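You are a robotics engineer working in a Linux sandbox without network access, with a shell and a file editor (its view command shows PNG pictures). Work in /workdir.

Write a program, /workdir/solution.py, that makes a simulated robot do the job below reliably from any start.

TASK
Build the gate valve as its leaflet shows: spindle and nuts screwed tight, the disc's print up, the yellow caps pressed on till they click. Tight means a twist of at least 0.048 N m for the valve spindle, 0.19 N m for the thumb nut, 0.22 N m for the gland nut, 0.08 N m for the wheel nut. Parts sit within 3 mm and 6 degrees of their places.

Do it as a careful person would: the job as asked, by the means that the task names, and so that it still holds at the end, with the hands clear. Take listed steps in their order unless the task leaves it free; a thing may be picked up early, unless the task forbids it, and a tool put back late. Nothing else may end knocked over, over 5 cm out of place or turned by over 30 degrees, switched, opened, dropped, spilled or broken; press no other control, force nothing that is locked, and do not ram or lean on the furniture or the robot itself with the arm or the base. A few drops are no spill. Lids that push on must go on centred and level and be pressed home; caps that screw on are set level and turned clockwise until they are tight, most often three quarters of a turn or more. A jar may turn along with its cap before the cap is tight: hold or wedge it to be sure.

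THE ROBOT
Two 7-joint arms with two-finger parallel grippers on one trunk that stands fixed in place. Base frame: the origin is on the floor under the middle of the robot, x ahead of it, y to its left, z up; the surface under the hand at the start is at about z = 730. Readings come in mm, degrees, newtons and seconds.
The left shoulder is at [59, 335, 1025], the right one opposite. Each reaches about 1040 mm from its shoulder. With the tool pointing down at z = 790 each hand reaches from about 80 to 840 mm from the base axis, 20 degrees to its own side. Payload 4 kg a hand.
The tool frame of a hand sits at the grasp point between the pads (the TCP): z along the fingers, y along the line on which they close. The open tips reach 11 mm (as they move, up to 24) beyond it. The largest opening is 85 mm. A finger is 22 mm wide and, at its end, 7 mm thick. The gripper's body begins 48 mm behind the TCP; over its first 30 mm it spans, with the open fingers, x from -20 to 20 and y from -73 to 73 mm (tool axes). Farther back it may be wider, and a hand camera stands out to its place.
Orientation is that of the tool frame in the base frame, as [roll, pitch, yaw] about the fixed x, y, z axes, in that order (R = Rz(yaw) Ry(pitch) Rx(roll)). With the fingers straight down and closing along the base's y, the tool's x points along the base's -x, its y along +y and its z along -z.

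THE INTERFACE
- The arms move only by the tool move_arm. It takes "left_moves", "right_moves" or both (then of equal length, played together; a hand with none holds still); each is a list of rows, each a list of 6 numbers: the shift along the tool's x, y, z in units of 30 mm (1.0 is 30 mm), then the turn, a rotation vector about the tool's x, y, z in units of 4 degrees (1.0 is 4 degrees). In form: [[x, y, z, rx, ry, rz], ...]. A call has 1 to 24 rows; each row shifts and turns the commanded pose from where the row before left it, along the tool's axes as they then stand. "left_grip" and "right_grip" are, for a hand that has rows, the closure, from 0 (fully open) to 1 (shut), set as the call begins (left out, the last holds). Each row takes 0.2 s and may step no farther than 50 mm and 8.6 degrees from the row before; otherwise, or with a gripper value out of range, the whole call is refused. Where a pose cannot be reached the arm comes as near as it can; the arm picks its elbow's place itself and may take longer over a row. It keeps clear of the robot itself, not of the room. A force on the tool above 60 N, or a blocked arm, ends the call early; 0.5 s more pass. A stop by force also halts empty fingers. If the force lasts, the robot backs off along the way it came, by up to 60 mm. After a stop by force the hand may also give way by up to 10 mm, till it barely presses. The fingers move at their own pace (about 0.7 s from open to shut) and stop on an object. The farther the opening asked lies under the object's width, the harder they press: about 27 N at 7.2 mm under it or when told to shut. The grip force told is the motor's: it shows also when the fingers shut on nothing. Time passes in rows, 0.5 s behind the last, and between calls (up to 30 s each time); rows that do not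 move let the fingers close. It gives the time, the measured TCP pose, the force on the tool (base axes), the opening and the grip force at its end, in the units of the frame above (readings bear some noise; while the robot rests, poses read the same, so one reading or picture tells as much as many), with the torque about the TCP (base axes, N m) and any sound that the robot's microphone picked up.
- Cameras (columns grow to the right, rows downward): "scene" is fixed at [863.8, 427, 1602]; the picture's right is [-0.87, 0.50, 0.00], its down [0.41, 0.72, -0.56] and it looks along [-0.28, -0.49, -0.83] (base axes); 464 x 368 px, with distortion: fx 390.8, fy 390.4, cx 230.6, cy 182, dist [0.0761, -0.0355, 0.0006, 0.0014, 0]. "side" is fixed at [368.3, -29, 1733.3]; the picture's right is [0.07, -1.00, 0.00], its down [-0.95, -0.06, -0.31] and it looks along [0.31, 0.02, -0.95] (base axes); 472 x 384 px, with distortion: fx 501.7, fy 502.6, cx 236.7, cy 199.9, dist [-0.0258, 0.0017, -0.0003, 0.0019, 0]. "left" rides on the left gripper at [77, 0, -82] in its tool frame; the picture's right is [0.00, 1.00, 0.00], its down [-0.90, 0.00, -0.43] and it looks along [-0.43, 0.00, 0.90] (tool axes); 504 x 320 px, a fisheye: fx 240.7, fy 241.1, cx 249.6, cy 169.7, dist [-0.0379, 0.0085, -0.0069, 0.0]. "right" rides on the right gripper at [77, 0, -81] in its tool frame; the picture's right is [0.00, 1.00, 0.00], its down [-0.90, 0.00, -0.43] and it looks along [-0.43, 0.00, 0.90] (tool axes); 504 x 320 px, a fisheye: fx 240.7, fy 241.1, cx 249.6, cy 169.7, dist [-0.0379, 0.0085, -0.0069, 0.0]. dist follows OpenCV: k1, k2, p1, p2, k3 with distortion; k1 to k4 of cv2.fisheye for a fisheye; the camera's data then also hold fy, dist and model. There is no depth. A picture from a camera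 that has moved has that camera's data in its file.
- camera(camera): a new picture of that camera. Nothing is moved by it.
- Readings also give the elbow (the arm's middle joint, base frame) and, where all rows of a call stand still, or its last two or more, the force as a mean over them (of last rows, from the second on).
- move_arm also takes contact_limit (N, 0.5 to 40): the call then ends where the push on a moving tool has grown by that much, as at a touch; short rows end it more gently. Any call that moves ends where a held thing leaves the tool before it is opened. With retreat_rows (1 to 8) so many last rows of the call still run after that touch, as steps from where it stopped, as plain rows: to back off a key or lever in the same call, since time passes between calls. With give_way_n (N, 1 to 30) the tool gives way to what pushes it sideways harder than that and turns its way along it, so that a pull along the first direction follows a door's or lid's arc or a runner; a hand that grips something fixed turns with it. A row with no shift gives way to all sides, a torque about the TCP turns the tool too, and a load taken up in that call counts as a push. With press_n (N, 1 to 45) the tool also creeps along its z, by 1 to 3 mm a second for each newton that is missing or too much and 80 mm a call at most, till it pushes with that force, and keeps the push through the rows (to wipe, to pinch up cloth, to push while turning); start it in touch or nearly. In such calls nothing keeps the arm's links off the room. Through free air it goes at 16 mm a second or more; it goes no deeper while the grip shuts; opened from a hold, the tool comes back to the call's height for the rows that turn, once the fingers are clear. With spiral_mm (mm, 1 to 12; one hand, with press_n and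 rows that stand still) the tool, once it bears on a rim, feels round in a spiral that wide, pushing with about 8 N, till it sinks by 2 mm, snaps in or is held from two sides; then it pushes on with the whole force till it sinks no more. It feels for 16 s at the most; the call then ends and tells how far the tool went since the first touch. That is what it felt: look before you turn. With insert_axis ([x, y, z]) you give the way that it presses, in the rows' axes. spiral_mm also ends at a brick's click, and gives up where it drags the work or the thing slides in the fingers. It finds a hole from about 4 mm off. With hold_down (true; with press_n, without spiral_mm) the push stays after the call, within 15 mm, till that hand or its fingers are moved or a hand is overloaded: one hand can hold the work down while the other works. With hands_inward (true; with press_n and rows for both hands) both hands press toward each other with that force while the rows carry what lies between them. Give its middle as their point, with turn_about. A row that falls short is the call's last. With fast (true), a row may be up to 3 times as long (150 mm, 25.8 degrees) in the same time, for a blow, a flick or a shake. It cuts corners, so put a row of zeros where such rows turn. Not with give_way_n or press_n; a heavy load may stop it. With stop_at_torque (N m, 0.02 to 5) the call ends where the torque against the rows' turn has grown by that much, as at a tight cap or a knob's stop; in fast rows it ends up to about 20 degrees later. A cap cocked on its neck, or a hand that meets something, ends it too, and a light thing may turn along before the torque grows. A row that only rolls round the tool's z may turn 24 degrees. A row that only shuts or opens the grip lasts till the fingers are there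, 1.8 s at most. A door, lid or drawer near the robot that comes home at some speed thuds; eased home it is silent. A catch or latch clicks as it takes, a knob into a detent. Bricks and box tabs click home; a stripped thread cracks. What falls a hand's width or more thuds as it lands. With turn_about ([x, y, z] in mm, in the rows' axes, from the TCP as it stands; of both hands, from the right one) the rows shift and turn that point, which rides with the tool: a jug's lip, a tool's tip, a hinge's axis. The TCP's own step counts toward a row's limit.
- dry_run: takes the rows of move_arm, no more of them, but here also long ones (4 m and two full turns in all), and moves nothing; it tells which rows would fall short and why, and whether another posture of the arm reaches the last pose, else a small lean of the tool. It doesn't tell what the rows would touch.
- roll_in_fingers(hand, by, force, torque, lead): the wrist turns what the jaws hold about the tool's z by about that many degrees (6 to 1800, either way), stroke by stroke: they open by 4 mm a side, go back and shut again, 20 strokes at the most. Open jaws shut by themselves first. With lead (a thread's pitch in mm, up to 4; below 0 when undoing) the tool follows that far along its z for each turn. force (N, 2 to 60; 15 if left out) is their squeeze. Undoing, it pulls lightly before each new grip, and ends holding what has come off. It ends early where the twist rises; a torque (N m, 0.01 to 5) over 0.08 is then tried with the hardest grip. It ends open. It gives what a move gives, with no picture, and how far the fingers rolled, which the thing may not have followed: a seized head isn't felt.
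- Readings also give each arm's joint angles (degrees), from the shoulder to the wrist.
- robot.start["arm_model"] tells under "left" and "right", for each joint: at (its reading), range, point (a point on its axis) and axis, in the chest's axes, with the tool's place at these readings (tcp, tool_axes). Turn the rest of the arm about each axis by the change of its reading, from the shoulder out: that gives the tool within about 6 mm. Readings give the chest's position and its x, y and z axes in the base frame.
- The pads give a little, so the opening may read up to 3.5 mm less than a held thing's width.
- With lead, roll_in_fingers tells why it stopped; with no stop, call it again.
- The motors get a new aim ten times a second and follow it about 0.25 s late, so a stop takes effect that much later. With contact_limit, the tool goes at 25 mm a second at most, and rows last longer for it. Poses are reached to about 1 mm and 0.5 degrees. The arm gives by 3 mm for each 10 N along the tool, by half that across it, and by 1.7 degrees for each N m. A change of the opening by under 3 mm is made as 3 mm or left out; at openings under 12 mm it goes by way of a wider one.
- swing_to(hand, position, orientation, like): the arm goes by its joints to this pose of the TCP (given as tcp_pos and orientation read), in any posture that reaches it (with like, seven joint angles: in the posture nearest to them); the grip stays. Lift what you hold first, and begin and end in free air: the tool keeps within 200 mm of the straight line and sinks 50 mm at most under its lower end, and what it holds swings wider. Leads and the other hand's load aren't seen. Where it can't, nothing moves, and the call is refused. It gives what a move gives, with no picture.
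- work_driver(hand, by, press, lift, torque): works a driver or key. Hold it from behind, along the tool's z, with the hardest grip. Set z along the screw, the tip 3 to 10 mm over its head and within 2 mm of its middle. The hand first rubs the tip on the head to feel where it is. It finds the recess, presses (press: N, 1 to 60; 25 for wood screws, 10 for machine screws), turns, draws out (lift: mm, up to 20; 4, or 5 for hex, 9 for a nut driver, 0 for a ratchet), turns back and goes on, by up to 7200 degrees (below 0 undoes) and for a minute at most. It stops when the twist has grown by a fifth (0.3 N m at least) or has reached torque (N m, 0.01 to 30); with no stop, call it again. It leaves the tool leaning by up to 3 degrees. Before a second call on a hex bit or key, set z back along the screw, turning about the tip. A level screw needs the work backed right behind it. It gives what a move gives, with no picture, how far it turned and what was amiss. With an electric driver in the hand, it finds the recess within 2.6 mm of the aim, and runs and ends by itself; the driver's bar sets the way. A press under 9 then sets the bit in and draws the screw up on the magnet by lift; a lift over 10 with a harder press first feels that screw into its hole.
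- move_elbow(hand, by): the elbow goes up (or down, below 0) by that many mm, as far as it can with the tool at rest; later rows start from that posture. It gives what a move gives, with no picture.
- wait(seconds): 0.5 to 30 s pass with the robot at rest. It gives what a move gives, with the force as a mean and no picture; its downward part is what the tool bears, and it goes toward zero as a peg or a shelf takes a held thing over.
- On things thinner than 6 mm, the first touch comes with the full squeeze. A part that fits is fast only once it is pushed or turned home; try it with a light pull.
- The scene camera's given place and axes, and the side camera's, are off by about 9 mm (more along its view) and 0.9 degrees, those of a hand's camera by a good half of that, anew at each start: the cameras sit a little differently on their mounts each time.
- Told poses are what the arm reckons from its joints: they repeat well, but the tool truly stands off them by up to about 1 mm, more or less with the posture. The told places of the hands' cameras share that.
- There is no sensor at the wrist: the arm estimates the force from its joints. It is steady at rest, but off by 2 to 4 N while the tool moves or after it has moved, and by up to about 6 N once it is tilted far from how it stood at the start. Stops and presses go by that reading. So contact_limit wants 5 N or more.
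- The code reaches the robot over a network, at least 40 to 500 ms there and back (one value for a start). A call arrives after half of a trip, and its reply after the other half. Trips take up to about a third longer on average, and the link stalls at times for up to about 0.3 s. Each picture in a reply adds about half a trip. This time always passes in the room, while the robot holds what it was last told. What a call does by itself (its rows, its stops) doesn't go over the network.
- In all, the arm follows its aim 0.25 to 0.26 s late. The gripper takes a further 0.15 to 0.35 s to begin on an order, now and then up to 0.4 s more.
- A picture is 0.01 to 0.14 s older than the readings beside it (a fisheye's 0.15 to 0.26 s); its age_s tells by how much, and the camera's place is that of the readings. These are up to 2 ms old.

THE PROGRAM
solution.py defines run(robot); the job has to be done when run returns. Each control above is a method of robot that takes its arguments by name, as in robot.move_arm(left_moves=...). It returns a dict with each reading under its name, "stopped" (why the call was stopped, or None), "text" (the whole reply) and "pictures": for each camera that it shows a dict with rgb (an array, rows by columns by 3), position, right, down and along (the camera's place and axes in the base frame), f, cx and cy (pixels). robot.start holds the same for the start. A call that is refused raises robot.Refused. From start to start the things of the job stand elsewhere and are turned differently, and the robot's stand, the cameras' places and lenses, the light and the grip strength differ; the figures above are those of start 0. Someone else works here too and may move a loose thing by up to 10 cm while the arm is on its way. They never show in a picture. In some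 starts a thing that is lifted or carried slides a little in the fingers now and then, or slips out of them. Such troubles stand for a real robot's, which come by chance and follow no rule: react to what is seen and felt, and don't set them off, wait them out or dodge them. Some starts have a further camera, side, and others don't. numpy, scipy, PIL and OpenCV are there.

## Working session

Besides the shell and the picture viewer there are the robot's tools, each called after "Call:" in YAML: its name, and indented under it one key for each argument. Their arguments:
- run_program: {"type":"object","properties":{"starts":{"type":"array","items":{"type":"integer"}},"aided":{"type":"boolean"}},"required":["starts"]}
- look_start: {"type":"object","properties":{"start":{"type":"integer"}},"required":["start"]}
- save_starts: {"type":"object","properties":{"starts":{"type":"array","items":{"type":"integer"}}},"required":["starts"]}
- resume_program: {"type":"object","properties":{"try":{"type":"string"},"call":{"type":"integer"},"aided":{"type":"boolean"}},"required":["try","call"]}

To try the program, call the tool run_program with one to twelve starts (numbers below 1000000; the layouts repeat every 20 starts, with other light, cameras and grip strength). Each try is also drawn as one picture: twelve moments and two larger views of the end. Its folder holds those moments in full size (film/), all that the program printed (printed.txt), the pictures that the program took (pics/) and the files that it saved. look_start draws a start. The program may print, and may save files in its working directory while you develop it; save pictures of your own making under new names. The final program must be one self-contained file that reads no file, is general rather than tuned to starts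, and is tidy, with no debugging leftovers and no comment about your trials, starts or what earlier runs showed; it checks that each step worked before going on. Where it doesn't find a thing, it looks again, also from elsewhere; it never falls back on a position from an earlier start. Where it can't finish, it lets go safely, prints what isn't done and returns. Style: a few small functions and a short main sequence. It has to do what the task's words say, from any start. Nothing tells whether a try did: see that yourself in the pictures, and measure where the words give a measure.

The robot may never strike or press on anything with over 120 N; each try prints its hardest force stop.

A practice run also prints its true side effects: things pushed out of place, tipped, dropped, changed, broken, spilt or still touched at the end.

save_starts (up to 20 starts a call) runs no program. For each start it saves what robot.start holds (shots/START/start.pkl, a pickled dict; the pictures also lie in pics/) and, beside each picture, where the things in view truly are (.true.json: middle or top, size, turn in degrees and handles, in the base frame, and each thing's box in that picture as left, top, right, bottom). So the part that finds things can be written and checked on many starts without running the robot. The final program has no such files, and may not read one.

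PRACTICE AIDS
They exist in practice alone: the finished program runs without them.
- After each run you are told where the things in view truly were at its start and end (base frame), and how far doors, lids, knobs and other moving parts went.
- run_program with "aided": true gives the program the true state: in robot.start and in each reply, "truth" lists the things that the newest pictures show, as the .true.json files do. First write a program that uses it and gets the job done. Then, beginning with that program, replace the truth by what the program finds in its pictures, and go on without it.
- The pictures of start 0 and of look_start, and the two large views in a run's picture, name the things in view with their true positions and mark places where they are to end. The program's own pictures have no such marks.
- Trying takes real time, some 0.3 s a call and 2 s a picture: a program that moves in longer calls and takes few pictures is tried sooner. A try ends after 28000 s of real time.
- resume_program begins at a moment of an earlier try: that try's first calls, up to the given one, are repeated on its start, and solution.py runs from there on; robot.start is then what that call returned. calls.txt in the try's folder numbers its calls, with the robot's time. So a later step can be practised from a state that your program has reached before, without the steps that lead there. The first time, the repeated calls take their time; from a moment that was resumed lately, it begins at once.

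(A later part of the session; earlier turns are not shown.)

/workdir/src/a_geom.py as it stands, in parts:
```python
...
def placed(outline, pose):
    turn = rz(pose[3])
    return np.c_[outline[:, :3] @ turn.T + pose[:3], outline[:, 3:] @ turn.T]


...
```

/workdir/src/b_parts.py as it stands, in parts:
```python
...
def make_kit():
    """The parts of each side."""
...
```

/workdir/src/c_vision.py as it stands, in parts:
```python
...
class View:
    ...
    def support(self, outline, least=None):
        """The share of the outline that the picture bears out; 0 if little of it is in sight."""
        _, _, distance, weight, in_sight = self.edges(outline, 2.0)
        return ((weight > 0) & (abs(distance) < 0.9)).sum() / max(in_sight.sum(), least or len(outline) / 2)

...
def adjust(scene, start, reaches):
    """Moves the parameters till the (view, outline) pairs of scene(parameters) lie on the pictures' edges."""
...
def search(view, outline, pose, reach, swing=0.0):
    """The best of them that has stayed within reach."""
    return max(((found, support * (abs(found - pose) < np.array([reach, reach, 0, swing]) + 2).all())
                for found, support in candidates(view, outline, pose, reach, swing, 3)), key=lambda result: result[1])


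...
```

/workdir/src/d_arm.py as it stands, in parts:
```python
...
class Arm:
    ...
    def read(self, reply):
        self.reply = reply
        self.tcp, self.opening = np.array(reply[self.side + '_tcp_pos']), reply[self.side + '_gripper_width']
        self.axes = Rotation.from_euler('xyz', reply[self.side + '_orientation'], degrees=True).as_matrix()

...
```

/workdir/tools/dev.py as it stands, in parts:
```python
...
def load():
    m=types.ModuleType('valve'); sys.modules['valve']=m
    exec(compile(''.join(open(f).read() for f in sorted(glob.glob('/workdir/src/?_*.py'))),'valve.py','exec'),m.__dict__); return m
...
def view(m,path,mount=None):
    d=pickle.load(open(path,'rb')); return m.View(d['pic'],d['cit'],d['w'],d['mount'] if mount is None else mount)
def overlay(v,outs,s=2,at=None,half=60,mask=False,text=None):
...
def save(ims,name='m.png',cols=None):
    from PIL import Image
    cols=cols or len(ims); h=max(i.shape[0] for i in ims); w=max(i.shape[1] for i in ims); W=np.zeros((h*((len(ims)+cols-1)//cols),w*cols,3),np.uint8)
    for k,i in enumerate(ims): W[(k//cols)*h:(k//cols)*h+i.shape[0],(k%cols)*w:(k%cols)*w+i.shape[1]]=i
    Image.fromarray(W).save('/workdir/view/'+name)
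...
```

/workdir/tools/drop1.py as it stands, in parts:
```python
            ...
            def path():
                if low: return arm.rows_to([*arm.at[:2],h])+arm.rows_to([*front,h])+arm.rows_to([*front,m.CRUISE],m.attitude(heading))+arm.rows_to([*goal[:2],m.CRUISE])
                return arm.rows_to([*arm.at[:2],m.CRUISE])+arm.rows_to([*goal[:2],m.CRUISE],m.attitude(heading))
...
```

```bash
cd /workdir; for s in 66 67 68 69 70 71 72 73 74 75 76 77; do echo "== $s"; awk '/==== 2 /,/==== 3 /' runs/041_start$s/trace.txt | grep -v "place \|ease_in\|approach\|fetch\|====\|search see_in\|lean" | cut -d' ' -f3- | cut -c1-100 | tr '\n' '|' | sed 's/lower descend//g; s/  */ /g'; echo; done; ls runs/ | tail -30
```

```text
== 66
bright_spot v142 d[ 0.2 -0.4] c77|fit v154 d[ 0.43 -0.59 0. 0. ] s0.77|fit v154 d[-0.07 -0.19 -0.89 0.16] s0.85| z841.5 (+0.5) xy[0.15 0.11] F[0.8 1.3 1.8]| z836.2 (+0.2) xy[0.25 0.01] F[0.9 1.1 0.8]|fit v162 d[-0.26 0.7 0. -0.13] s0.89|search check_seat v165 d[ 0.89 1.27 0. -0.06] s0.91|
== 67
bright_spot v142 d[0. 0.] c30|fit v154 d[-1.11 0.43 0. 0. ] s0.74|fit v154 d[ 0.12 -0.41 -0.97 -0.1 ] s0.85| z845.3 (+4.3) xy[-0.03 -0.16] F[-2. 0.7 5.6]| z841.2 (+0.2) xy[-0.68 0.11] F[-2.5 0.8 0.5]| z839.4 (+3.4) xy[-0.25 0.01] F[-3.4 1.4 3.4]|fit v169 d[-0.2 0.74 0. -0.52] s0.75|search check_seat v172 d[ 0.26 0.57 0. -0.19] s0.84|
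== 68
bright_spot v142 d[ 0. -0.2] c59|fit v154 d[-0.14 -0.14 0. 0. ] s0.81|fit v154 d[-0.29 -0.25 -1.02 0.4 ] s0.83| z840.9 (-0.1) xy[-0.41 0.07] F[-1.2 -0.6 2.3]| z835.8 (-0.2) xy[-0.4 -0.13] F[-1.1 -0.3 2.5]|fit v162 d[0.16 0.02 0. 0.35] s0.93|search check_seat v165 d[1.96 2.1 0. 0.04] s0.93|
== 69
bright_spot v142 d[-0.4 -0.6] c50|fit v154 d[-0.69 -0.55 0. 0. ] s0.89|fit v154 d[-0.02 0.01 -0.05 0.04] s0.91| z841.0 (+0.0) xy[-0.24 -0.35] F[-0.8 1.3 0.9]| z836.9 (+0.9) xy[-0.25 -0.29] F[-1.2 1.3 0.3]|fit v162 d[0.52 0.02 0. 0.14] s0.90|search check_seat v165 d[-1.04 0.68 0. -0.83] s0.86|
== 70
bright_spot v142 d[-0.2 -0.6] c50|fit v154 d[-0.23 -0.73 0. 0. ] s0.87|fit v154 d[-0.06 0.04 0.26 0.1 ] s0.87| z841.3 (+0.3) xy[0.25 0.13] F[-0.5 -0.6 1.4]| z836.1 (+0.1) xy[0.25 0.03] F[-1.3 -2.2 0.9]|fit v162 d[-0.27 0.39 0. -0.15] s0.88|search check_seat v165 d[-0.64 0.81 0. 0.44] s0.85|
== 71
bright_spot v157 d[-0.2 -0.4] c39|fit v169 d[-0.85 -0.83 0. 0. ] s0.93|fit v169 d[-0.03 -0.01 -0.08 0.05] s0.95| z841.3 (+0.3) xy[ 0.01 -0.04] F[ 2.3 -2.4 0.1]| z836.4 (+0.4) xy[0.01 0.16] F[ 1.1 -3.8 1.3]|fit v177 d[-0.07 0.45 0. -0.51] s0.94|search check_seat v180 d[-0.11 2.01 0. 0.68] s0.92|
== 72
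bright_spot v158 d[-0.4 -0.2] c45|fit v170 d[-1.22 -0.68 0. 0. ] s0.92|fit v170 d[ 0.02 -0.03 -0.23 -0.02] s0.93| z841.5 (+0.5) xy[-0.24 -0.2 ] F[-1.6 0.6 0.2]| z836.5 (+0.5) xy[-0.14 -0.2 ] F[-0.6 1.2 0.7]|fit v178 d[0.74 0.52 0. 0.13] s0.89|search check_seat v181 d[-0.46 2.2 0. -0.41] s0.91|
== 73
bright_spot v142 d[-0.2 -0.6] c50|fit v154 d[-1.28 -0.24 0. 0. ] s0.87|fit v154 d[-0.24 -0.28 -0.65 0.35] s0.92| z846.0 (+5.0) xy[-0.29 0.32] F[-2.1 0.9 4.3]| z842.2 (+1.2) xy[-0.79 0.51] F[-4.3 2.7 0.8]| z837.7 (+1.7) xy[-0.46 0.41] F[-3. 2.2 0.7]|fit v169 d[-0.15 0.92 0. -1.2 ] s0.60|search check_seat v172 d[-1.35 0.75 0. 0.11] s0.93|
== 74
bright_spot v142 d[-0.4 -0.4] c57|fit v154 d[-1.08 -0.62 0. 0. ] s0.94|fit v154 d[-0.05 -0.06 -0.32 0.09] s0.95| z846.2 (+5.2) xy[0.46 0.39] F[-0.6 2.6 6.4]| z842.2 (+1.2) xy[ 0.63 -0.22] F[0.6 1.7 0.8]| z836.8 (+0.8) xy[ 0.3 -0.82] F[-1. 1.2 1.3]|fit v172 d[ 0.35 1.1 0. -0.88] s0.69|search check_seat v175 d[ 3.59 -2.01 0. -3.6 ] s0.44|search check_seat v177 d[-1.11 -2.53 0. 1.67] s0.46|PRINT Stopped: the gasket is not seen on its seat. Not done: gasket, thrust washer, bonnet, washer 1|
== 75
bright_spot v142 d[-0.2 -0.6] c75|fit v154 d[-1.13 0.37 0. 0. ] s0.87|fit v154 d[-0.01 -0.05 -0.3 -0.03] s0.85| z846.3 (+5.3) xy[ 0.76 -0.41] F[-2.1 -0.2 5.3]|PRINT the gasket does not go on; trying again|lower put_back z757.4 (+1.4) xy[0.15 0.13] F[-0.4 -0.8 -1.4]|bright_spot v238 d[-0.2 -0.4] c65|fit v251 d[-0.81 0.95 0. 0. ] s0.85|fit v251 d[-0.1 -0.24 -0.62 0.05] s0.93| z841.0 (-0.0) xy[0.2 0.39] F[-0.9 -0.7 -0.5]| z835.3 (-0.7) xy[0.27 0.49] F[-0.6 -1.3 0.1]|fit v259 d[-0.18 0.17 0. -0.46] s0.71|search check_seat v262 d[0.1 0.27 0. 0.12] s0.85|
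== 76
bright_spot v142 d[ 0. -0.4] c53|fit v154 d[-0.17 -0.26 0. 0. ] s0.77|fit v154 d[-0.18 -0.02 -0.81 0.1 ] s0.86| z840.7 (-0.3) xy[0.21 0.1 ] F[-2.6 -0.3 -2.8]| z835.7 (-0.3) xy[ 0.23 -0.2 ] F[-2.8 1.2 -1.7]|fit v162 d[ 0.23 0.01 0. -0.92] s0.50|PRINT the gasket is not on both studs; trying again|lower put_back z757.8 (+1.8) xy[0.61 0.19] F[-2. -0.9 1.2]|bright_spot v173 d[ 0. -0.4] c48|fit v185 d[-0.05 -0.47 0. 0. ] s0.84|fit v185 d[-0.15 -0.02 -0.7 0.11] s0.87| z841.7 (+0.7) xy[-0.02 -0.16] F[-1.8 1. -1.4]| z836.3 (+0.3) xy[ 0.08 -0.06] F[-2. 1.3 -0.5]|fit v193 d[0.14 0. 0. 0.58] s0.87|search check_seat v196 d[-0.05 0.89 0. 0.34] s0.91|
== 77
bright_spot v142 d[-0.2 0.2] c48|fit v154 d[-1.16 -0.6 0. 0. ] s0.87|fit v154 d[-0.01 0.06 -0.21 0.04] s0.84| z840.3 (-0.7) xy[0.65 0.49] F[-1.2 2. -2.6]| z837.6 (+1.6) xy[0.27 0.59] F[-1.2 2.2 0.6]|fit v162 d[ 0.37 0.55 0. -0.05] s0.80|search check_seat v165 d[ 0.71 0.71 0. -0.43] s0.74|
038_start57
038_start58
038_start59
038_start60
038_start61
038_start62
038_start63
038_start64
038_start65
039_start0
039_start1
039_start10
039_start14
039_start3
039_start5
039_start7
039_start8
040_start45
041_start66
041_start67
041_start68
041_start69
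041_start70
041_start71
041_start72
041_start73
041_start74
041_start75
041_start76
041_start77
```

```bash
cd /workdir; cat > /tmp/q.py <<'E'
import sys; sys.path.insert(0,'/workdir/tools')
import dev,numpy as np
m=dev.load()
ims=[]
for r,n in (('74',142),('74',172),('74',175),('76',162),('76',193),('73',169)):
    v=dev.view(m,f'runs/041_start{r}/v{n:04d}.pkl'); im=dev.overlay(v,[],s=3,text=f'{r} {n}'); ims.append(im[200:960,440:1100])
dev.save(ims,cols=3)
E
python3 /tmp/q.py; ls runs/041_start75/film runs/041_start74/film; sed -n 154,163p runs/041_start75/log.txt | cut -c1-200; sed -n 154,174p runs/041_start74/log.txt | cut -c1-200
```

```text
runs/041_start74/film:
00_0s.png
01_26s.png
02_50s.png
03_69s.png
04_94s.png
05_119s.png
06_155s.png
07_195s.png
08_245s.png
09_295s.png
10_373s.png
11_454s.png

runs/041_start75/film:
00_0s.png
01_54s.png
02_136s.png
03_216s.png
04_427s.png
05_654s.png
06_899s.png
07_1111s.png
08_1528s.png
09_1880s.png
10_2440s.png
11_2617s.png
154 camera left
155 t394.1 move_arm left 7 {} p 739.1 -15.7 1001.6 o 179.8 -37.9 -90.0 F -1.4 -0.9 -1.3 T -0.15 -0.12 0.24 w 57.6 g 31.9 q 10 70 -47 10 9 90 69
156 t398.6 swing_to left 0 {} p 739.4 -15.8 1001.9 o 179.9 -38.2 -90.0 F -1.0 -1.3 -1.1 T -0.08 -0.13 0.14 w 57.6 g 32.3 q 15 67 23 13 -59 93 75
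157 t400.5 move_arm left 4 {} p 738.7 -16.3 870.7 o 179.9 -38.2 -90.0 F -0.7 -1.0 -0.8 T -0.01 -0.09 0.11 w 57.6 g 32.3 q 19 68 23 35 -61 78 93
158 t401.6 move_arm left 1 {} p 739.3 -15.6 866.3 o 179.9 -38.0 -90.0 F -0.2 -0.4 -1.3 T -0.02 0.05 0.16 w 57.6 g 32.0 q 19 69 23 35 -60 78 93
159 t402.6 move_arm left 1 {} p 739.2 -15.9 866.8 o -180.0 -37.8 -90.1 F -1.0 -0.7 -1.1 T 0.07 0.05 0.28 w 57.6 g 32.5 q 19 69 23 35 -60 78 93
160 t405.0 move_arm left 8 {'contact_limit': 9} p 740.1 -16.4 863.6 o -179.8 -37.9 -90.2 F -2.1 -0.2 5.3 T 0.06 -0.10 0.28 w 57.6 g 32.1 q 19 69 23 35 -60 77 93
161 t406.1 move_arm left 1 {} p 739.8 -16.9 866.4 o -179.7 -37.8 -91.9 F 0.2 -1.1 -1.7 T -0.10 0.04 0.06 w 57.6 g 32.2 q 18 70 22 32 -60 79 93
162 t407.2 move_arm left 1 {} p 739.7 -15.3 866.8 o -179.8 -37.8 -91.9 F 0.0 -1.7 -1.5 T -0.04 -0.17 0.21 w 57.6 g 31.8 q 18 70 22 32 -60 79 93
163 t409.4 move_arm left 7 {'contact_limit': 9} p 740.1 -15.7 863.7 o -179.4 -37.9 -92.1 F 0.8 0.0 4.3 T 0.06 -0.09 0.28 w 57.6 g 33.0 q 18 70 22 33 -60 79 94
154 camera left
155 t403.6 move_arm left 7 {} p 740.6 -16.1 1001.9 o -179.8 -38.0 -89.8 F 0.4 0.8 -0.1 T 0.07 0.20 0.10 w 58.0 g 25.9 q 10 70 -44 11 6 89 69
156 t408.7 swing_to left 0 {} p 741.1 -14.8 1003.3 o -179.8 -38.0 -89.9 F -0.1 -0.3 -2.2 T 0.00 -0.09 -0.04 w 58.0 g 26.0 q 16 67 35 12 -70 94 75
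157 t410.5 move_arm left 4 {} p 741.3 -15.0 871.8 o -179.9 -38.0 -89.9 F 0.7 0.3 -1.0 T 0.09 0.13 0.08 w 58.0 g 25.6 q 22 70 37 35 -73 82 94
158 t411.8 move_arm left 1 {} p 740.7 -14.8 867.5 o -179.9 -38.0 -89.9 F 0.2 0.6 -0.7 T 0.05 0.05 0.08 w 58.0 g 25.6 q 22 70 36 36 -73 82 95
159 t412.9 move_arm left 1 {} p 741.1 -15.4 866.5 o -179.9 -38.0 -89.9 F 0.6 0.7 -0.3 T 0.06 0.07 0.05 w 58.0 g 25.5 q 22 70 36 36 -73 82 95
160 t415.5 move_arm left 8 {'contact_limit': 9} p 741.3 -14.8 863.8 o -179.7 -38.2 -90.1 F -0.6 2.6 6.4 T 0.11 0.18 0.08 w 58.0 g 25.5 q 22 70 37 36 -74 82 95
161 t416.6 move_arm left 1 {} p 740.9 -15.9 865.6 o 179.9 -38.1 -92.1 F 0.9 0.4 -0.5 T 0.13 0.14 -0.05 w 58.0 g 26.0 q 21 72 37 31 -74 84 94
162 t417.7 move_arm left 1 {} p 741.3 -15.6 866.9 o -180.0 -38.0 -92.1 F 0.2 0.5 -1.2 T 0.06 0.04 0.01 w 58.0 g 25.5 q 21 72 37 31 -73 84 94
163 t420.1 move_arm left 7 {'contact_limit': 9} p 741.2 -15.7 865.5 o -179.8 -38.2 -92.2 F -1.8 1.8 6.3 T 0.12 0.12 0.07 w 58.0 g 25.7 q 21 72 37 32 -74 84 94
164 t422.0 move_arm left 1 {} p 740.8 -15.4 865.6 o -179.8 -37.9 -88.0 F -0.7 0.3 -1.1 T -0.01 -0.03 0.13 w 58.0 g 25.9 q 23 69 37 39 -74 80 95
165 t423.3 move_arm left 1 {} p 740.7 -15.2 866.5 o -179.8 -37.9 -88.0 F -0.4 0.3 -0.9 T 0.03 -0.01 0.06 w 58.0 g 26.0 q 23 69 37 39 -74 80 95
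166 t425.8 move_arm left 7 {'contact_limit': 9} p 741.2 -14.8 864.2 o -179.6 -38.2 -88.4 F -1.8 1.7 5.8 T 0.05 -0.07 0.03 w 58.0 g 25.5 q 23 69 37 39 -74 80 95
167 t427.1 move_arm left 1 {} p 741.4 -15.5 866.2 o -179.8 -37.8 -93.9 F -0.3 0.1 -0.7 T 0.16 -0.16 0.13 w 58.0 g 25.1 q 20 73 36 28 -72 85 94
168 t428.9 move_arm left 1 {} p 741.3 -16.1 866.9 o -179.8 -37.9 -93.8 F -0.2 0.1 -0.6 T 0.03 -0.06 0.03 w 58.0 g 25.2 q 20 73 36 28 -72 85 94
169 t431.2 move_arm left 7 {'contact_limit': 9} p 741.9 -15.5 859.8 o 179.9 -38.2 -93.7 F -0.1 1.1 1.0 T 0.19 -0.09 0.43 w 58.0 g 25.8 q 19 74 36 27 -72 85 94
170 t432.4 move_arm left 1 {'contact_limit': 9} p 741.9 -15.5 859.8 o 179.9 -38.2 -93.7 F 0.6 1.7 0.8 T 0.15 -0.13 0.43 w 58.0 g 25.7 q 19 74 36 27 -72 85 94
171 t434.1 move_arm left 4 {'contact_limit': 9} p 741.6 -16.1 854.4 o 179.8 -38.2 -93.7 F -1.0 1.2 1.3 T 0.14 -0.08 0.32 w 58.0 g 25.7 q 20 74 35 28 -72 85 94
172 camera left
173 t436.3 move_arm left 1 {'left_grip': 0.18} p 741.3 -15.8 854.0 o 179.9 -38.3 -93.7 F -1.3 0.5 -0.1 T 0.11 -0.08 0.19 w 70.8 g 0.2 q 20 74 35 28 -72 84 95
174 t437.6 move_arm left 2 {} p 741.2 -14.8 874.0 o 180.0 -38.3 -93.7 F -0.4 0.5 -0.3 T -0.02 0.02 0.06 w 70.8 g 0.0 q 19 72 35 27 -72 86 93
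```

View /workdir/view/m.png

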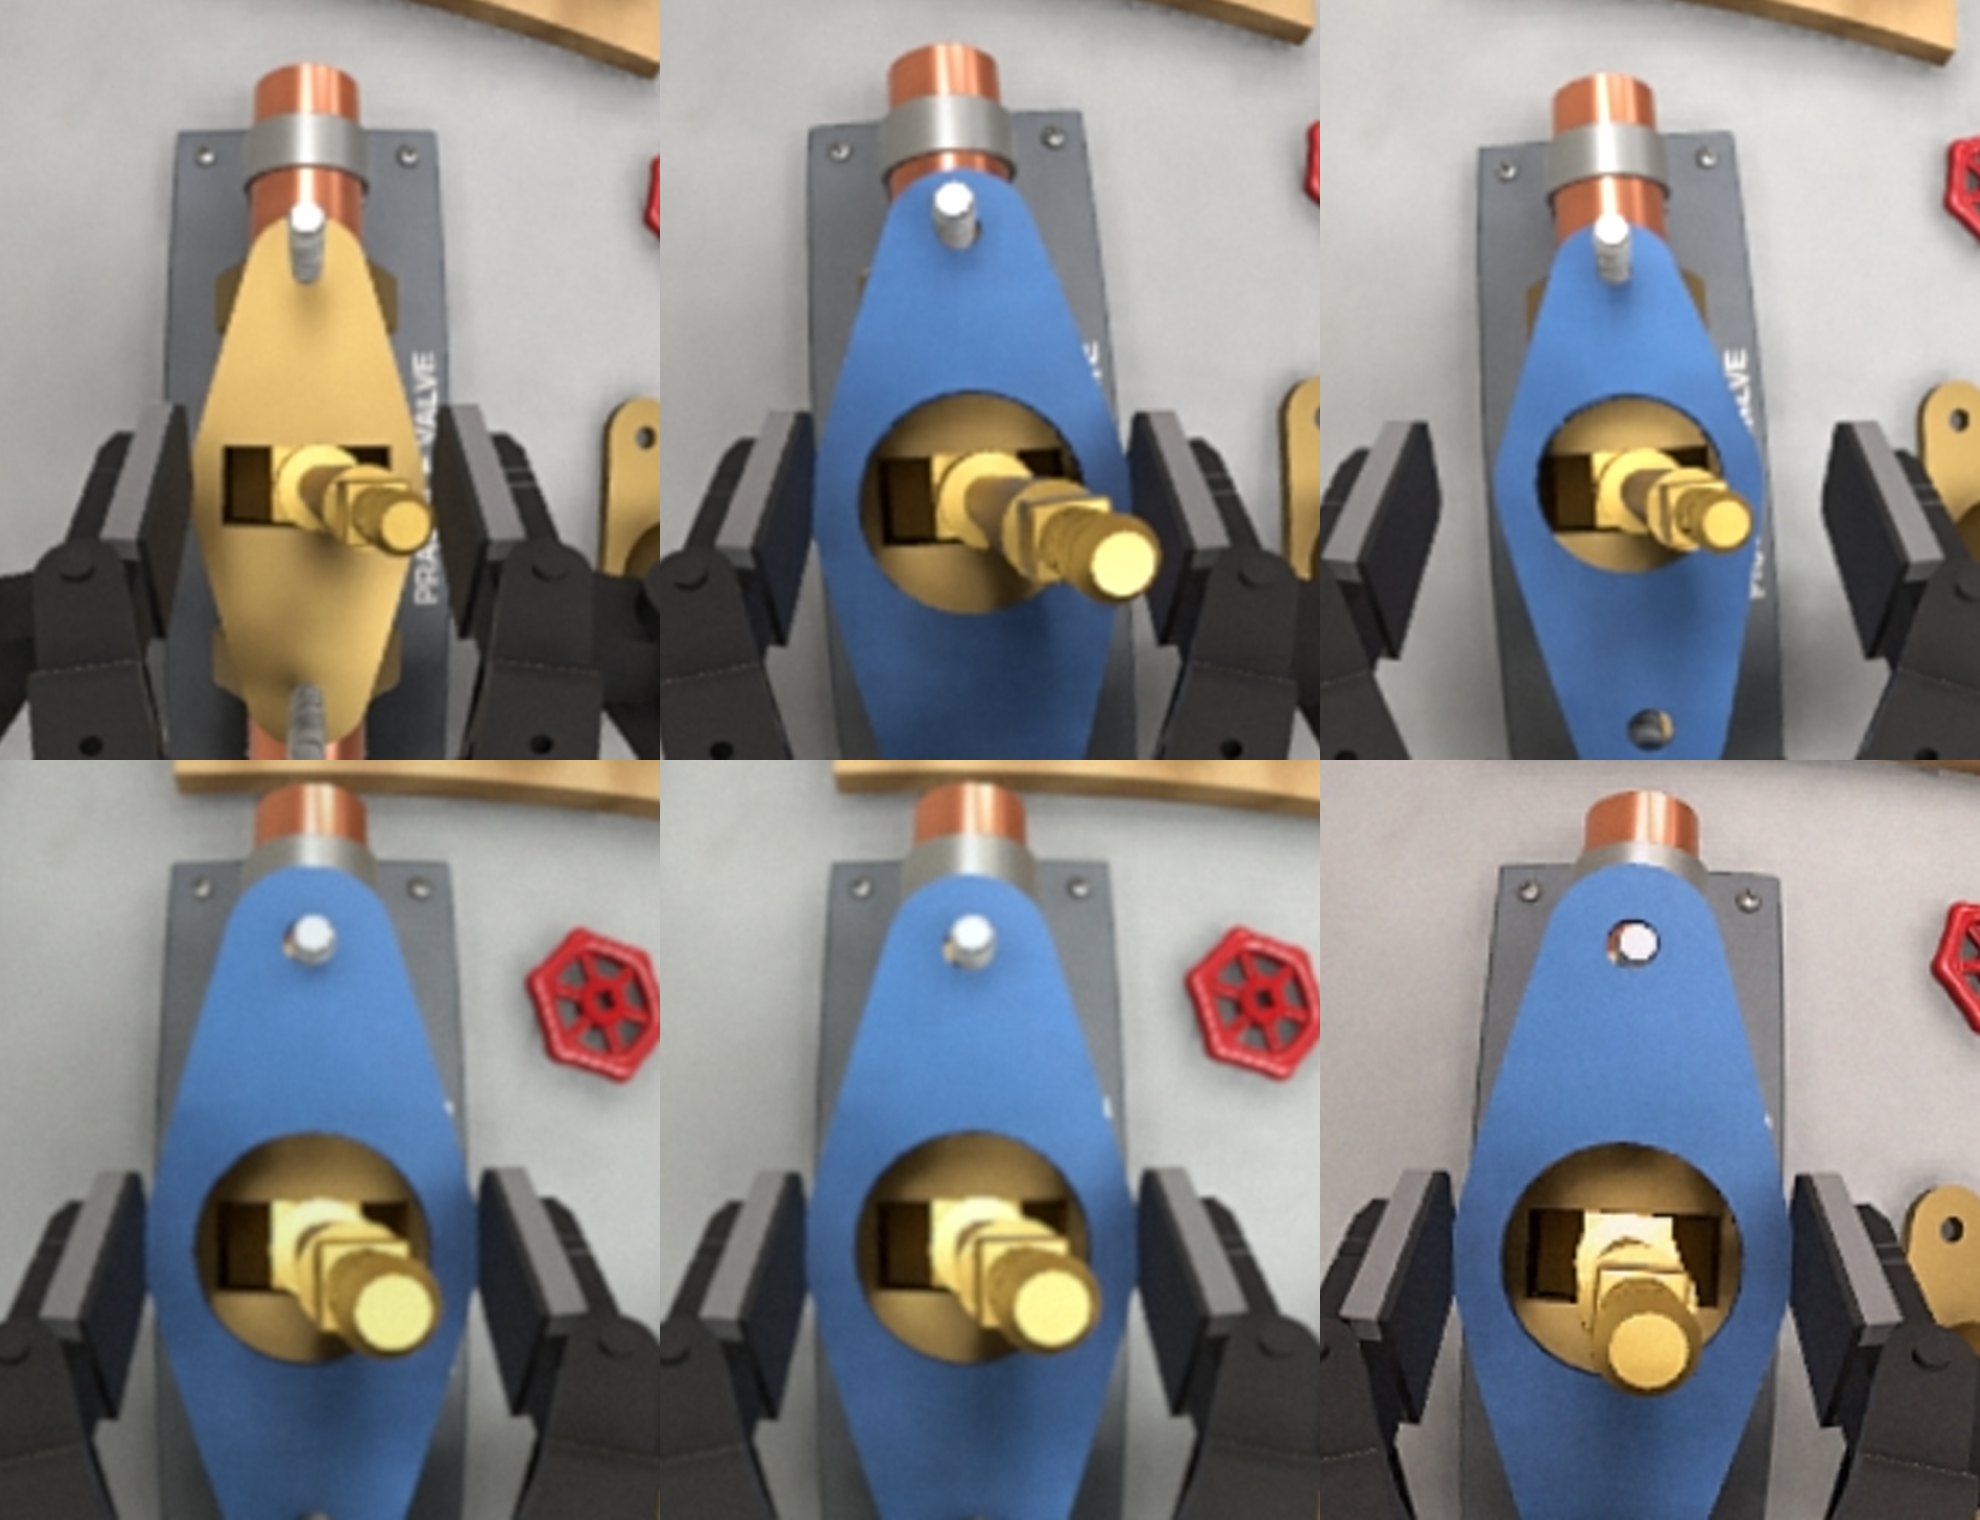

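```bash
cd /workdir; sed -n 149,155p runs/041_start75/log.txt | cut -c1-160; cat tools/carry.py; python3 tools/carry.py 2>&1 | tail -40
```

```text
149 t383.1 move_arm left 8 {'contact_limit': 12} p 602.7 266.0 778.4 o -179.8 -37.9 -91.3 F -0.6 -0.5 0.1 T 0.00 -0.09 0.29 w 70.8 g 0.0 q -38 69 -51 80 12 51 9
150 t384.6 move_arm left 3 {'contact_limit': 9} p 603.5 266.3 774.0 o -179.7 -37.9 -91.4 F 0.2 -0.2 -1.3 T -0.16 -0.15 0.24 w 70.8 g 0.2 q -38 69 -51 80 12 51 9
151 t386.8 move_arm left 1 {'left_grip': 1.0} p 603.1 266.6 774.0 o 179.8 -37.9 -91.1 F -0.3 -0.5 -1.0 T 0.05 -0.12 0.25 w 58.0 g 33.7 q -38 69 -51 80 12 51 93
152 t388.4 move_arm left 4 {} p 603.1 266.5 788.7 o 179.9 -37.8 -91.1 F 0.0 -0.6 -2.0 T -0.18 -0.15 0.15 w 58.0 g 34.2 q -38 68 -51 80 12 52 92
153 t390.8 move_arm left 8 {} p 639.6 39.0 844.5 o 179.9 -37.7 -91.1 F -1.2 -0.6 -1.7 T -0.22 -0.17 0.19 w 58.0 g 33.5 q -12 64 -49 71 8 48 74
154 camera left
155 t394.1 move_arm left 7 {} p 739.1 -15.7 1001.6 o 179.8 -37.9 -90.0 F -1.4 -0.9 -1.3 T -0.15 -0.12 0.24 w 57.6 g 31.9 q 10 70 -47 10 9 90 69
import sys,glob,re,collections
for r in sorted(glob.glob('/workdir/runs/03[4-9]*')+glob.glob('/workdir/runs/04*')+glob.glob('/workdir/runs/05*')):
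    try: L=open(r+'/log.txt').read().split('\n')
    except: continue
    hold={}; n=0; ev=[]
    for l in L:
        g=re.match(r'(\d+) t(\S+) (\S+) (\S+) (\d+) (\{.*?\}) p (\S+) (\S+) (\S+) .* w (\S+) g (\S+)',l)
        if not g: continue
        k,t,_,h,rows,opt,x,y,z,w,f=g.groups(); z=float(z); w=float(w); opt=eval(opt); t=float(t)
        if h+'_grip' in opt:
            if opt[h+'_grip']==1.0 and w>3 and int(rows)<=3 and not(690<float(x)<790 and abs(float(y)+20)<90): hold[h]=dict(w=w,z=z,t=t,k=k,lift=False,last=w)
            else: hold.pop(h,None)
        elif h in hold:
            H=hold[h]
            if z>H['z']+8 and not H['lift']: H['lift']=True; n+=1
            if abs(w-H['last'])>0.7: ev.append(f"[grasp{n} #{k} w{H['w']}->{w} dt{t-H['t']:.1f} dz{z-H['z']:.0f}]")
            H['last']=w
    print(r[-11:],n,*ev)
037_start45 20 [grasp2 #80 w10.1->7.2 dt2.8 dz37]
037_start46 20 [grasp2 #80 w10.0->5.6 dt2.4 dz36] [grasp14 #669 w17.6->0.0 dt3.9 dz231]
037_start47 19
037_start48 20 [grasp5 #260 w25.6->24.8 dt53.0 dz168] [grasp17 #846 w34.4->33.2 dt22.4 dz124]
037_start49 19
037_start50 22 [grasp3 #156 w58.1->57.3 dt5.2 dz228] [grasp15 #916 w17.6->0.0 dt3.4 dz229]
037_start51 19
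038_start54 19 [grasp16 #761 w34.1->33.3 dt20.1 dz124]
038_start55 19
038_start56 2 [grasp2 #82 w10.0->0.0 dt4.0 dz178]
038_start57 19
038_start58 19
038_start59 1
038_start60 22 [grasp2 #83 w9.9->7.2 dt2.7 dz36] [grasp6 #277 w25.5->24.7 dt32.3 dz127] [grasp7 #376 w25.5->24.7 dt11.6 dz203]
038_start61 19
038_start62 20 [grasp16 #846 w33.3->0.0 dt1.7 dz14]
038_start63 19 [grasp16 #766 w34.0->33.2 dt20.1 dz124]
038_start64 20 [grasp3 #157 w58.1->57.0 dt5.3 dz229]
038_start65 19 [grasp18 #843 w28.0->27.2 dt7.5 dz176]
/039_start0 18
/039_start1 18
039_start10 18 [grasp15 #396 w25.6->24.8 dt11.7 dz125]
039_start14 18
/039_start3 18
/039_start5 17
/039_start7 13
/039_start8 18
040_start45 0
041_start66 19
041_start67 22 [grasp7 #518 w25.6->24.8 dt39.3 dz122] [grasp19 #1140 w34.0->33.1 dt24.1 dz124]
041_start68 19
041_start69 19
041_start70 19
041_start71 19
041_start72 19 [grasp1 #55 w18.5->0.0 dt2.4 dz30] [grasp17 #773 w34.5->33.2 dt23.1 dz125] [grasp18 #850 w52.0->27.2 dt3.1 dz58] [grasp18 #851 w52.0->0.0 dt8.6 dz176]
041_start73 19
041_start74 3
041_start75 20
041_start76 20
041_start77 20 [grasp9 #433 w24.4->0.0 dt2.9 dz41]
```

```bash
cd /workdir; grep -H "left the tool" runs/*/log.txt | cut -c1-210 | sed 's/stopped in.*//' ; sed -n 846,856p runs/041_start72/log.txt | cut -c1-170; cat tools/mock.py | head -60
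```

```text
runs/035_start30/log.txt:487 t1134.3 move_arm left 24 {'left_grip': 1.0} p 732.9 35.3 862.6 o -179.9 -38.4 -22.4 F -4.6 2.6 5.2 T 0.21 0.08 -0.09 w 32.4 g 6.8 q 23 47 -1 84 10 10 -11 
runs/037_start46/log.txt:669 t1545.4 move_arm left 12 {} p 708.5 98.3 1007.6 o 179.8 -37.7 -24.1 F 0.2 -1.4 0.2 T 0.17 0.31 0.24 w 0.0 g 21.1 q 19 31 2 84 -11 28 14 heard: thud 
runs/037_start50/log.txt:916 t2123.8 move_arm left 11 {} p 698.3 207.3 1006.2 o 179.6 -38.0 -19.7 F 1.6 -1.4 -2.1 T -0.03 0.13 0.19 w 0.0 g 20.4 q 5 27 -3 92 -16 25 25 heard: thud 
runs/038_start56/log.txt:82 t146.6 move_arm left 11 {} p 763.5 243.2 1029.2 o 179.7 -38.0 -17.2 F -0.9 -0.6 -0.2 T 0.24 0.08 -0.19 w 0.0 g 27.7 q 4 33 1 77 -17 34 25 
runs/038_start62/log.txt:846 t1694.6 move_arm right 4 {} p 559.6 -269.3 795.4 o -179.7 -38.1 20.0 F 3.6 -0.7 0.6 T 0.07 0.52 0.38 w 0.0 g 29.8 q -32 50 -43 130 -27 -30 59 
runs/041_start72/log.txt:55 t106.5 move_arm left 10 {} p 707.3 307.5 863.4 o 179.9 -38.2 -26.5 F -1.3 -0.8 -2.2 T 0.28 -0.27 0.05 w 0.0 g 18.5 q -23 44 -24 98 -28 10 62 
runs/041_start72/log.txt:850 t2028.0 move_arm right 2 {} p 638.9 -75.9 811.4 o 179.9 -37.9 34.0 F -3.0 -1.2 -0.8 T 0.31 -0.63 -0.10 w 27.2 g 1.6 q 9 45 -15 106 -1 -7 19 
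runs/041_start77/log.txt:433 t947.6 move_arm right 7 {} p 682.6 -156.1 816.6 o -180.0 -37.8 19.8 F 0.9 2.5 0.6 T -0.41 0.18 -0.17 w 0.0 g 34.1 q 6 45 -11 104 -27 -7 36 
847 t2023.0 move_arm right 3 {'contact_limit': 9} p 595.4 -70.4 752.9 o 179.9 -38.0 33.8 F -3.5 0.1 -1.2 T 0.22 -0.64 -0.31 w 65.5 g 0.0 q 12 51 -14 114 -3 -21 19
848 t2024.9 move_arm right 1 {'right_grip': 1.0} p 595.5 -70.4 753.8 o 179.9 -38.1 33.8 F -3.1 1.0 1.4 T 0.19 -0.49 -0.27 w 52.0 g 24.4 q 12 51 -14 114 -2 -21 19
849 t2026.5 move_arm right 4 {} p 595.6 -70.4 767.2 o 180.0 -38.0 33.8 F -2.0 -1.6 -2.7 T 0.51 -0.60 0.04 w 52.0 g 25.3 q 12 49 -14 114 -3 -19 19
850 t2028.0 move_arm right 2 {} p 638.9 -75.9 811.4 o 179.9 -37.9 34.0 F -3.0 -1.2 -0.8 T 0.31 -0.63 -0.10 w 27.2 g 1.6 q 9 45 -15 106 -1 -7 19 stopped in row 2 (right ha
851 t2033.5 move_arm right 24 {} p 638.4 -75.9 929.3 o 179.9 -38.0 33.9 F -3.1 0.2 -2.6 T 0.24 -0.73 -0.08 w 0.0 g 13.4 q 8 32 -16 102 -2 10 17
852 t2035.5 move_arm right 6 {} p 637.6 -76.1 958.8 o 179.9 -37.9 33.9 F -1.7 0.1 -2.9 T 0.21 -0.58 -0.19 w 0.0 g 13.3 q 8 29 -16 100 -3 15 16
853 t2037.1 move_arm right 1 {'right_grip': 0.74} p 637.7 -76.0 958.9 o 179.9 -37.9 33.9 F -1.7 0.3 -2.9 T 0.20 -0.59 -0.19 w 22.0 g 0.1 q 8 29 -16 100 -3 15 16
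854 t2038.2 move_arm right 2 {} p 637.3 -76.3 1005.7 o 179.9 -37.9 33.9 F -3.5 0.3 -1.7 T 0.22 -0.77 -0.21 w 22.0 g 0.1 q 8 25 -16 96 -3 23 16
855 t2039.6 move_arm right 3 {} p 734.5 -20.9 1005.0 o -180.0 -37.9 20.0 F -2.7 -1.0 -0.8 T 0.20 -0.57 -0.12 w 22.0 g 0.0 q 28 38 3 72 3 32 -8
856 t2041.1 swing_to right 0 {} p 735.4 -20.6 1003.7 o 179.8 -38.0 20.1 F -4.0 -1.4 -1.0 T 0.21 -0.66 -0.06 w 22.0 g 0.0 q 32 38 11 73 -6 32 -1
857 t2042.5 move_arm right 3 {'right_grip': 0.47} p 735.8 -21.3 953.1 o 179.8 -38.1 20.1 F -2.2 0.4 -0.4 T 0.16 -0.63 -0.39 w 44.8 g 0.0 q 32 41 10 77 -7 24 -1
"""kinematic stand-in for the robot, to catch plain mistakes and to count the time"""
import sys; sys.path.insert(0,'/workdir/tools')
import dev,pickle,numpy as np,types
from scipy.spatial.transform import Rotation as Ro
m=dev.load() if len(sys.argv)<2 else __import__('importlib').machinery.SourceFileLoader('s',sys.argv[1]).load_module()
S=pickle.load(open('/workdir/shots/0/start.pkl','rb'))
class Mock:
    class Refused(Exception): pass
    def __init__(s):
        s.start=S; s.t=0; s.n=0; s.p={h:np.array(S[h+'_tcp_pos']) for h in('left','right')}; s.R={h:Ro.from_euler('xyz',S[h+'_orientation'],degrees=True).as_matrix() for h in s.p}; s.w={h:85. for h in s.p}; s.width=10; s.pics=0
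    def rep(s):
        s.n+=1; r={'stopped':None,'text':'heard: snap','pictures':S['pictures']}
        for h in s.p: r[h+'_tcp_pos']=s.p[h].tolist(); r[h+'_orientation']=Ro.from_matrix(s.R[h]).as_euler('xyz',degrees=True).tolist(); r[h+'_gripper_width']=s.w[h]; r[h+'_force']=[0,0,0]
        return r
    def move_arm(s,**k):
        h='left' if 'left_moves' in k else 'right'; rows=k[h+'_moves']; assert 1<=len(rows)<=24
        import json; json.dumps(k)
        for r in rows:
            d=np.array(r[:3])*30; a=np.array(r[3:])*4; assert np.linalg.norm(d)<=50*(3 if k.get('fast') else 1) and np.linalg.norm(a)<=8.6*(3 if k.get('fast') else 1),(d,a)
            s.p[h]=s.p[h]+s.R[h]@d; s.R[h]=s.R[h]@Ro.from_rotvec(a,degrees=True).as_matrix(); s.t+=max(.2,np.linalg.norm(d)/25 if 'contact_limit' in k else 0)
        s.t+=.8
        if h+'_grip' in k:
            s.w[h]=85*(1-k[h+'_grip'])
            if s.w[h]==0: s.w[h]=10 if sys._getframe(3).f_code.co_name=='right_spindle' else s.width
        return s.rep()
    def swing_to(s,hand,position,orientation,like): s.p[hand]=np.array(position); s.R[hand]=Ro.from_euler('xyz',orientation,degrees=True).as_matrix(); s.t+=1.2; return s.rep()
    def camera(s,camera): s.pics+=1; s.t+=.4; return s.rep()
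r=Mock()
def look(arm):
    r.camera(arm.side); v=m.View(S['pictures'][arm.side],arm.camera_in_tool,arm.opening,arm.mount); v.tcp,v.tool_axes=arm.tcp,arm.axes; return v
m.Arm.look=look
m.search=lambda v,o,p,*a,**k:(np.array(p,float),1.0); m.fit=lambda v,o,p,*a:(np.array(p,float),1.0); m.candidates=lambda v,o,p,*a:[(np.array(p,float),1.0)]; m.bright_spot=lambda v,p,*a:(np.array(p[:3],float),100)
m.View.strength=lambda s,o:1.0
def cal(arm,views,tray,valve): arm.tray,arm.valve=tray,valve; return True
m.calibrate=cal
do=m.do
def d(arms,step):
    r.width=next(p for p in arms[step.side].parts if p.name==step.name).width; t=r.t; do(arms,step); print(step.name,round(r.t-t),end='; ')
m.do=d; m.run(r); print('\n',r.t,r.n,r.pics)
```

```bash
cd /workdir; cat > /tmp/q.py <<'E'
import sys,re,pickle,time; sys.path.insert(0,'/workdir/tools')
import dev,numpy as np
from scipy.spatial.transform import Rotation
m=dev.load()
def fit_swung(view, part, pose, reaches=(8,5,3,2,1.5)):
    def scene(d):
        swing = Rotation.from_rotvec(d[4] * view.tool_axes[:, 1], degrees=True).as_matrix()
        turned = m.placed(part.outline, (0, 0, -part.grip, pose[3] + d[3]))
        return [(view, np.c_[turned[:, :3] @ swing.T + pose[:3] + d[:3]+part.grip*m.UP, turned[:, 3:] @ swing.T])]
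    d = m.adjust(scene, np.zeros(5), reaches)
    return d, view.support(scene(d)[0][1])
kit={p.name:p for p in m.make_kit()['left']}
for s in range(66,78):
    d=f'runs/041_start{s}/'; L=open(d+'trace.txt').read().split('\n')
    for i,l in enumerate(L):
        g=re.search(r'fetch (gasket|bonnet) w\S+ h\S+ point\[(.*)\] later(\S+)',l)
        if not g: continue
        part=kit[g[1]]; point=np.array(g[2].split(),float); later=float(g[3])
        for j in range(i+1,len(L)):
            if 'fetch' in L[j] or '====' in L[j]: break
            h=re.match(r'#\d+ t\d+ fit v(\d+)',L[j])
            if h and (j==i+1 or 'descend' in L[j-1]):
                v=dev.view(m,d+f'v{int(h[1]):04d}.pkl'); heading=np.degrees(np.arctan2(v.tool_axes[0,1],-v.tool_axes[1,1]))
                exp=np.r_[v.tcp+v.tool_axes@point,heading-later]; t=time.time()
                r,sup=fit_swung(v,part,exp)
                old=[x.split(' ',2)[2] for x in L[j:j+5] if 'lean' in x]
                print(s,part.name,'front' if j==i+1 else 'LEVEL',h[1],r,f's{sup:.2f} {time.time()-t:.2f}s',*old)
E
python3 /tmp/q.py
```

```text
66 gasket front 154 [ 0.29 -0.36 -2.36  0.24  2.43] s0.92 0.02s see_in_hand gasket lean38.0 heading-90.4
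66 gasket LEVEL 162 [ 0.52 -0.42 -1.34  0.01  1.16] s0.89 0.02s
66 bonnet front 231 [ 0.42  0.75 -0.08 -0.23  0.12] s0.91 0.02s see_in_hand bonnet lean37.9 heading-26.9
67 gasket front 154 [-1.14  0.34 -2.13  0.05  1.89] s0.87 0.02s see_in_hand gasket lean38.0 heading-89.9
67 gasket LEVEL 169 [-0.97  0.95 -0.82 -1.1  -4.71] s0.88 0.02s
67 bonnet front 238 [ 0.11 -1.07 -1.57 -0.57  3.01] s0.92 0.02s see_in_hand bonnet lean34.7 heading-25.8
67 bonnet front 372 [ 0.29 -1.3  -2.08 -0.76  3.69] s0.92 0.02s see_in_hand bonnet lean33.7 heading-25.7
67 bonnet front 500 [-0.35 -0.47 -2.03 -1.29  4.03] s0.88 0.02s see_in_hand bonnet lean33.6 heading-25.4
67 bonnet front 631 [-0.49 -0.36 -1.3  -0.87  1.58] s0.88 0.02s see_in_hand bonnet lean36.1 heading-26.0
68 gasket front 154 [-0.18  0.17 -2.97 -0.15  3.13] s0.92 0.02s see_in_hand gasket lean38.0 heading-89.8
68 gasket LEVEL 162 [-0.11 -0.07 -2.06 -0.01  1.87] s0.93 0.02s
68 bonnet front 231 [-0.02  0.47 -0.32 -0.25  0.62] s0.87 0.02s see_in_hand bonnet lean37.3 heading-26.7
69 gasket front 154 [-0.69 -0.27 -0.95 -0.07  1.8 ] s0.95 0.02s see_in_hand gasket lean38.0 heading-89.9
69 gasket LEVEL 162 [-0.64 -0.25 -0.86  0.02 -0.28] s0.94 0.02s
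69 bonnet front 231 [ 0.93 -0.28  0.81 -0.26 -0.27] s0.87 0.02s see_in_hand bonnet lean38.2 heading-26.7
70 gasket front 154 [-0.22 -0.14 -1.97 -0.11  3.38] s0.93 0.02s see_in_hand gasket lean38.0 heading-89.9
70 gasket LEVEL 162 [-0.42 -0.36 -0.51 -0.33  1.61] s0.86 0.02s
70 bonnet front 231 [-0.04 -0.23 -1.03  0.21  0.12] s0.88 0.02s see_in_hand bonnet lean38.0 heading-26.9
71 gasket front 169 [-0.86 -0.62 -0.94  0.07  1.44] s0.94 0.02s see_in_hand gasket lean38.0 heading-89.9
71 gasket LEVEL 177 [-0.65 -0.76 -0.38 -0.32 -0.48] s0.94 0.02s
71 bonnet front 246 [ 0.22 -0.6   0.39 -0.6   0.19] s0.85 0.03s see_in_hand bonnet lean37.8 heading-26.2
72 gasket front 170 [-1.24 -0.64 -0.44  0.14  0.39] s0.93 0.02s see_in_hand gasket lean38.0 heading-90.1
72 gasket LEVEL 178 [-1.15 -0.18 -0.25  0.12  0.89] s0.87 0.02s
72 bonnet front 247 [-1.1  -0.33 -1.48  0.24  0.55] s0.86 0.03s see_in_hand bonnet lean37.5 heading-27.1
73 gasket front 154 [-1.39 -0.27 -1.58 -0.01  1.5 ] s0.93 0.02s see_in_hand gasket lean38.0 heading-89.8
73 gasket LEVEL 169 [-1.33  0.64  0.41 -1.37  6.43] s0.91 0.02s
73 bonnet front 238 [-0.19 -0.93 -0.06 -0.12  0.19] s0.87 0.02s see_in_hand bonnet lean37.8 heading-27.0
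74 gasket front 154 [-1.16 -0.53 -0.89  0.09  1.02] s0.98 0.02s see_in_hand gasket lean38.0 heading-90.0
74 gasket LEVEL 172 [-1.1   1.6  -0.49  4.04 -2.06] s0.77 0.02s
75 gasket front 154 [-0.9   0.84 -2.05 -0.22  2.8 ] s0.87 0.02s see_in_hand gasket lean38.0 heading-90.0
75 gasket front 251 [-0.93  0.79 -1.22  0.17  0.85] s0.91 0.02s see_in_hand gasket lean38.0 heading-90.2
75 gasket LEVEL 259 [-0.99  0.82 -0.79  0.15  1.04] s0.85 0.02s
75 bonnet front 328 [-0.45 -1.07 -1.55  0.33  0.5 ] s0.87 0.02s see_in_hand bonnet lean37.8 heading-27.5
76 gasket front 154 [-0.35  0.07 -1.85  0.24  2.13] s0.94 0.02s see_in_hand gasket lean38.0 heading-89.9
76 gasket LEVEL 162 [-0.19 -0.12 -1.72  0.04  6.03] s0.87 0.02s
76 gasket front 185 [-0.16 -0.01 -1.98  0.31  2.44] s0.93 0.02s see_in_hand gasket lean38.0 heading-90.0
76 gasket LEVEL 193 [-0.03 -0.25 -1.19  0.19  1.42] s0.85 0.02s
76 bonnet front 264 [ 0.19  0.35 -0.22 -0.54  0.13] s0.93 0.02s see_in_hand bonnet lean37.9 heading-26.6
77 gasket front 154 [-1.14 -0.27 -0.78  0.18  1.42] s0.91 0.02s see_in_hand gasket lean38.0 heading-90.1
77 gasket LEVEL 162 [-0.82 -0.56 -0.72 -0.08  1.6 ] s0.82 0.02s
77 bonnet front 231 [-0.1  -0.35 -0.33 -0.36  0.04] s0.84 0.02s see_in_hand bonnet lean38.0 heading-26.7
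```

```bash
cd /workdir; cat > /tmp/q2.py <<'E'
exec(open('/tmp/q.py').read().split('for s in range')[0])
ims=[]
for s,n,point in ((74,172,[-7.27,0,16.28]),(76,162,[-6.48,0,16.62]),(67,169,[-7.14,0,16])):
    v=dev.view(m,f'runs/041_start{s}/v{n:04d}.pkl'); heading=np.degrees(np.arctan2(v.tool_axes[0,1],-v.tool_axes[1,1]))
    exp=np.r_[v.tcp+v.tool_axes@point,heading+90]; part=kit['gasket']
    for a0 in (-12,-6,0,6,12):
        def scene(d):
            swing = Rotation.from_rotvec(d[4] * v.tool_axes[:, 1], degrees=True).as_matrix()
            turned = m.placed(part.outline, (0, 0, -part.grip, exp[3] + d[3]))
            return [(v, np.c_[turned[:, :3] @ swing.T + exp[:3] + d[:3]+part.grip*m.UP, turned[:, 3:] @ swing.T])]
        d=m.adjust(scene,[0,0,0,0,a0],(8,5,3,2,1.5)); print(s,a0,d,v.support(scene(d)[0][1]))
        if a0==0: ims.append(dev.overlay(v,[scene(d)[0][1]],s=3)[200:960,440:1100])
dev.save(ims)
E
python3 /tmp/q2.py
```

```text
74 -12 [-1.12  1.36  0.22  2.59 -9.67] 0.9285714285714286
74 -6 [-1.12  1.36  0.21  2.59 -9.64] 0.9166666666666666
74 0 [-1.1   1.6  -0.49  4.04 -2.06] 0.7738095238095238
74 6 [-1.12  1.6  -0.5   4.02 -2.13] 0.7976190476190477
74 12 [-1.29  1.91  2.07 -2.22 10.37] 0.7037037037037037
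76 -12 [-0.17 -0.58 -2.13  3.55 -6.88] 0.5697674418604651
76 -6 [-0.19 -0.11 -1.73  0.05  6.06] 0.872093023255814
76 0 [-0.19 -0.12 -1.72  0.04  6.03] 0.872093023255814
76 6 [-0.2  -0.09 -1.63  0.07  5.98] 0.8604651162790697
76 12 [-0.22 -0.08 -1.56  0.09  5.89] 0.872093023255814
67 -12 [-0.98  0.96 -0.82 -1.07 -4.73] 0.8823529411764706
67 -6 [-0.97  0.95 -0.83 -1.09 -4.71] 0.8823529411764706
67 0 [-0.97  0.95 -0.82 -1.1  -4.71] 0.8823529411764706
67 6 [-0.98  0.95 -0.85 -1.07 -4.72] 0.8823529411764706
67 12 [-1.17  1.12 -0.26  1.59  8.82] 0.5930232558139535
```

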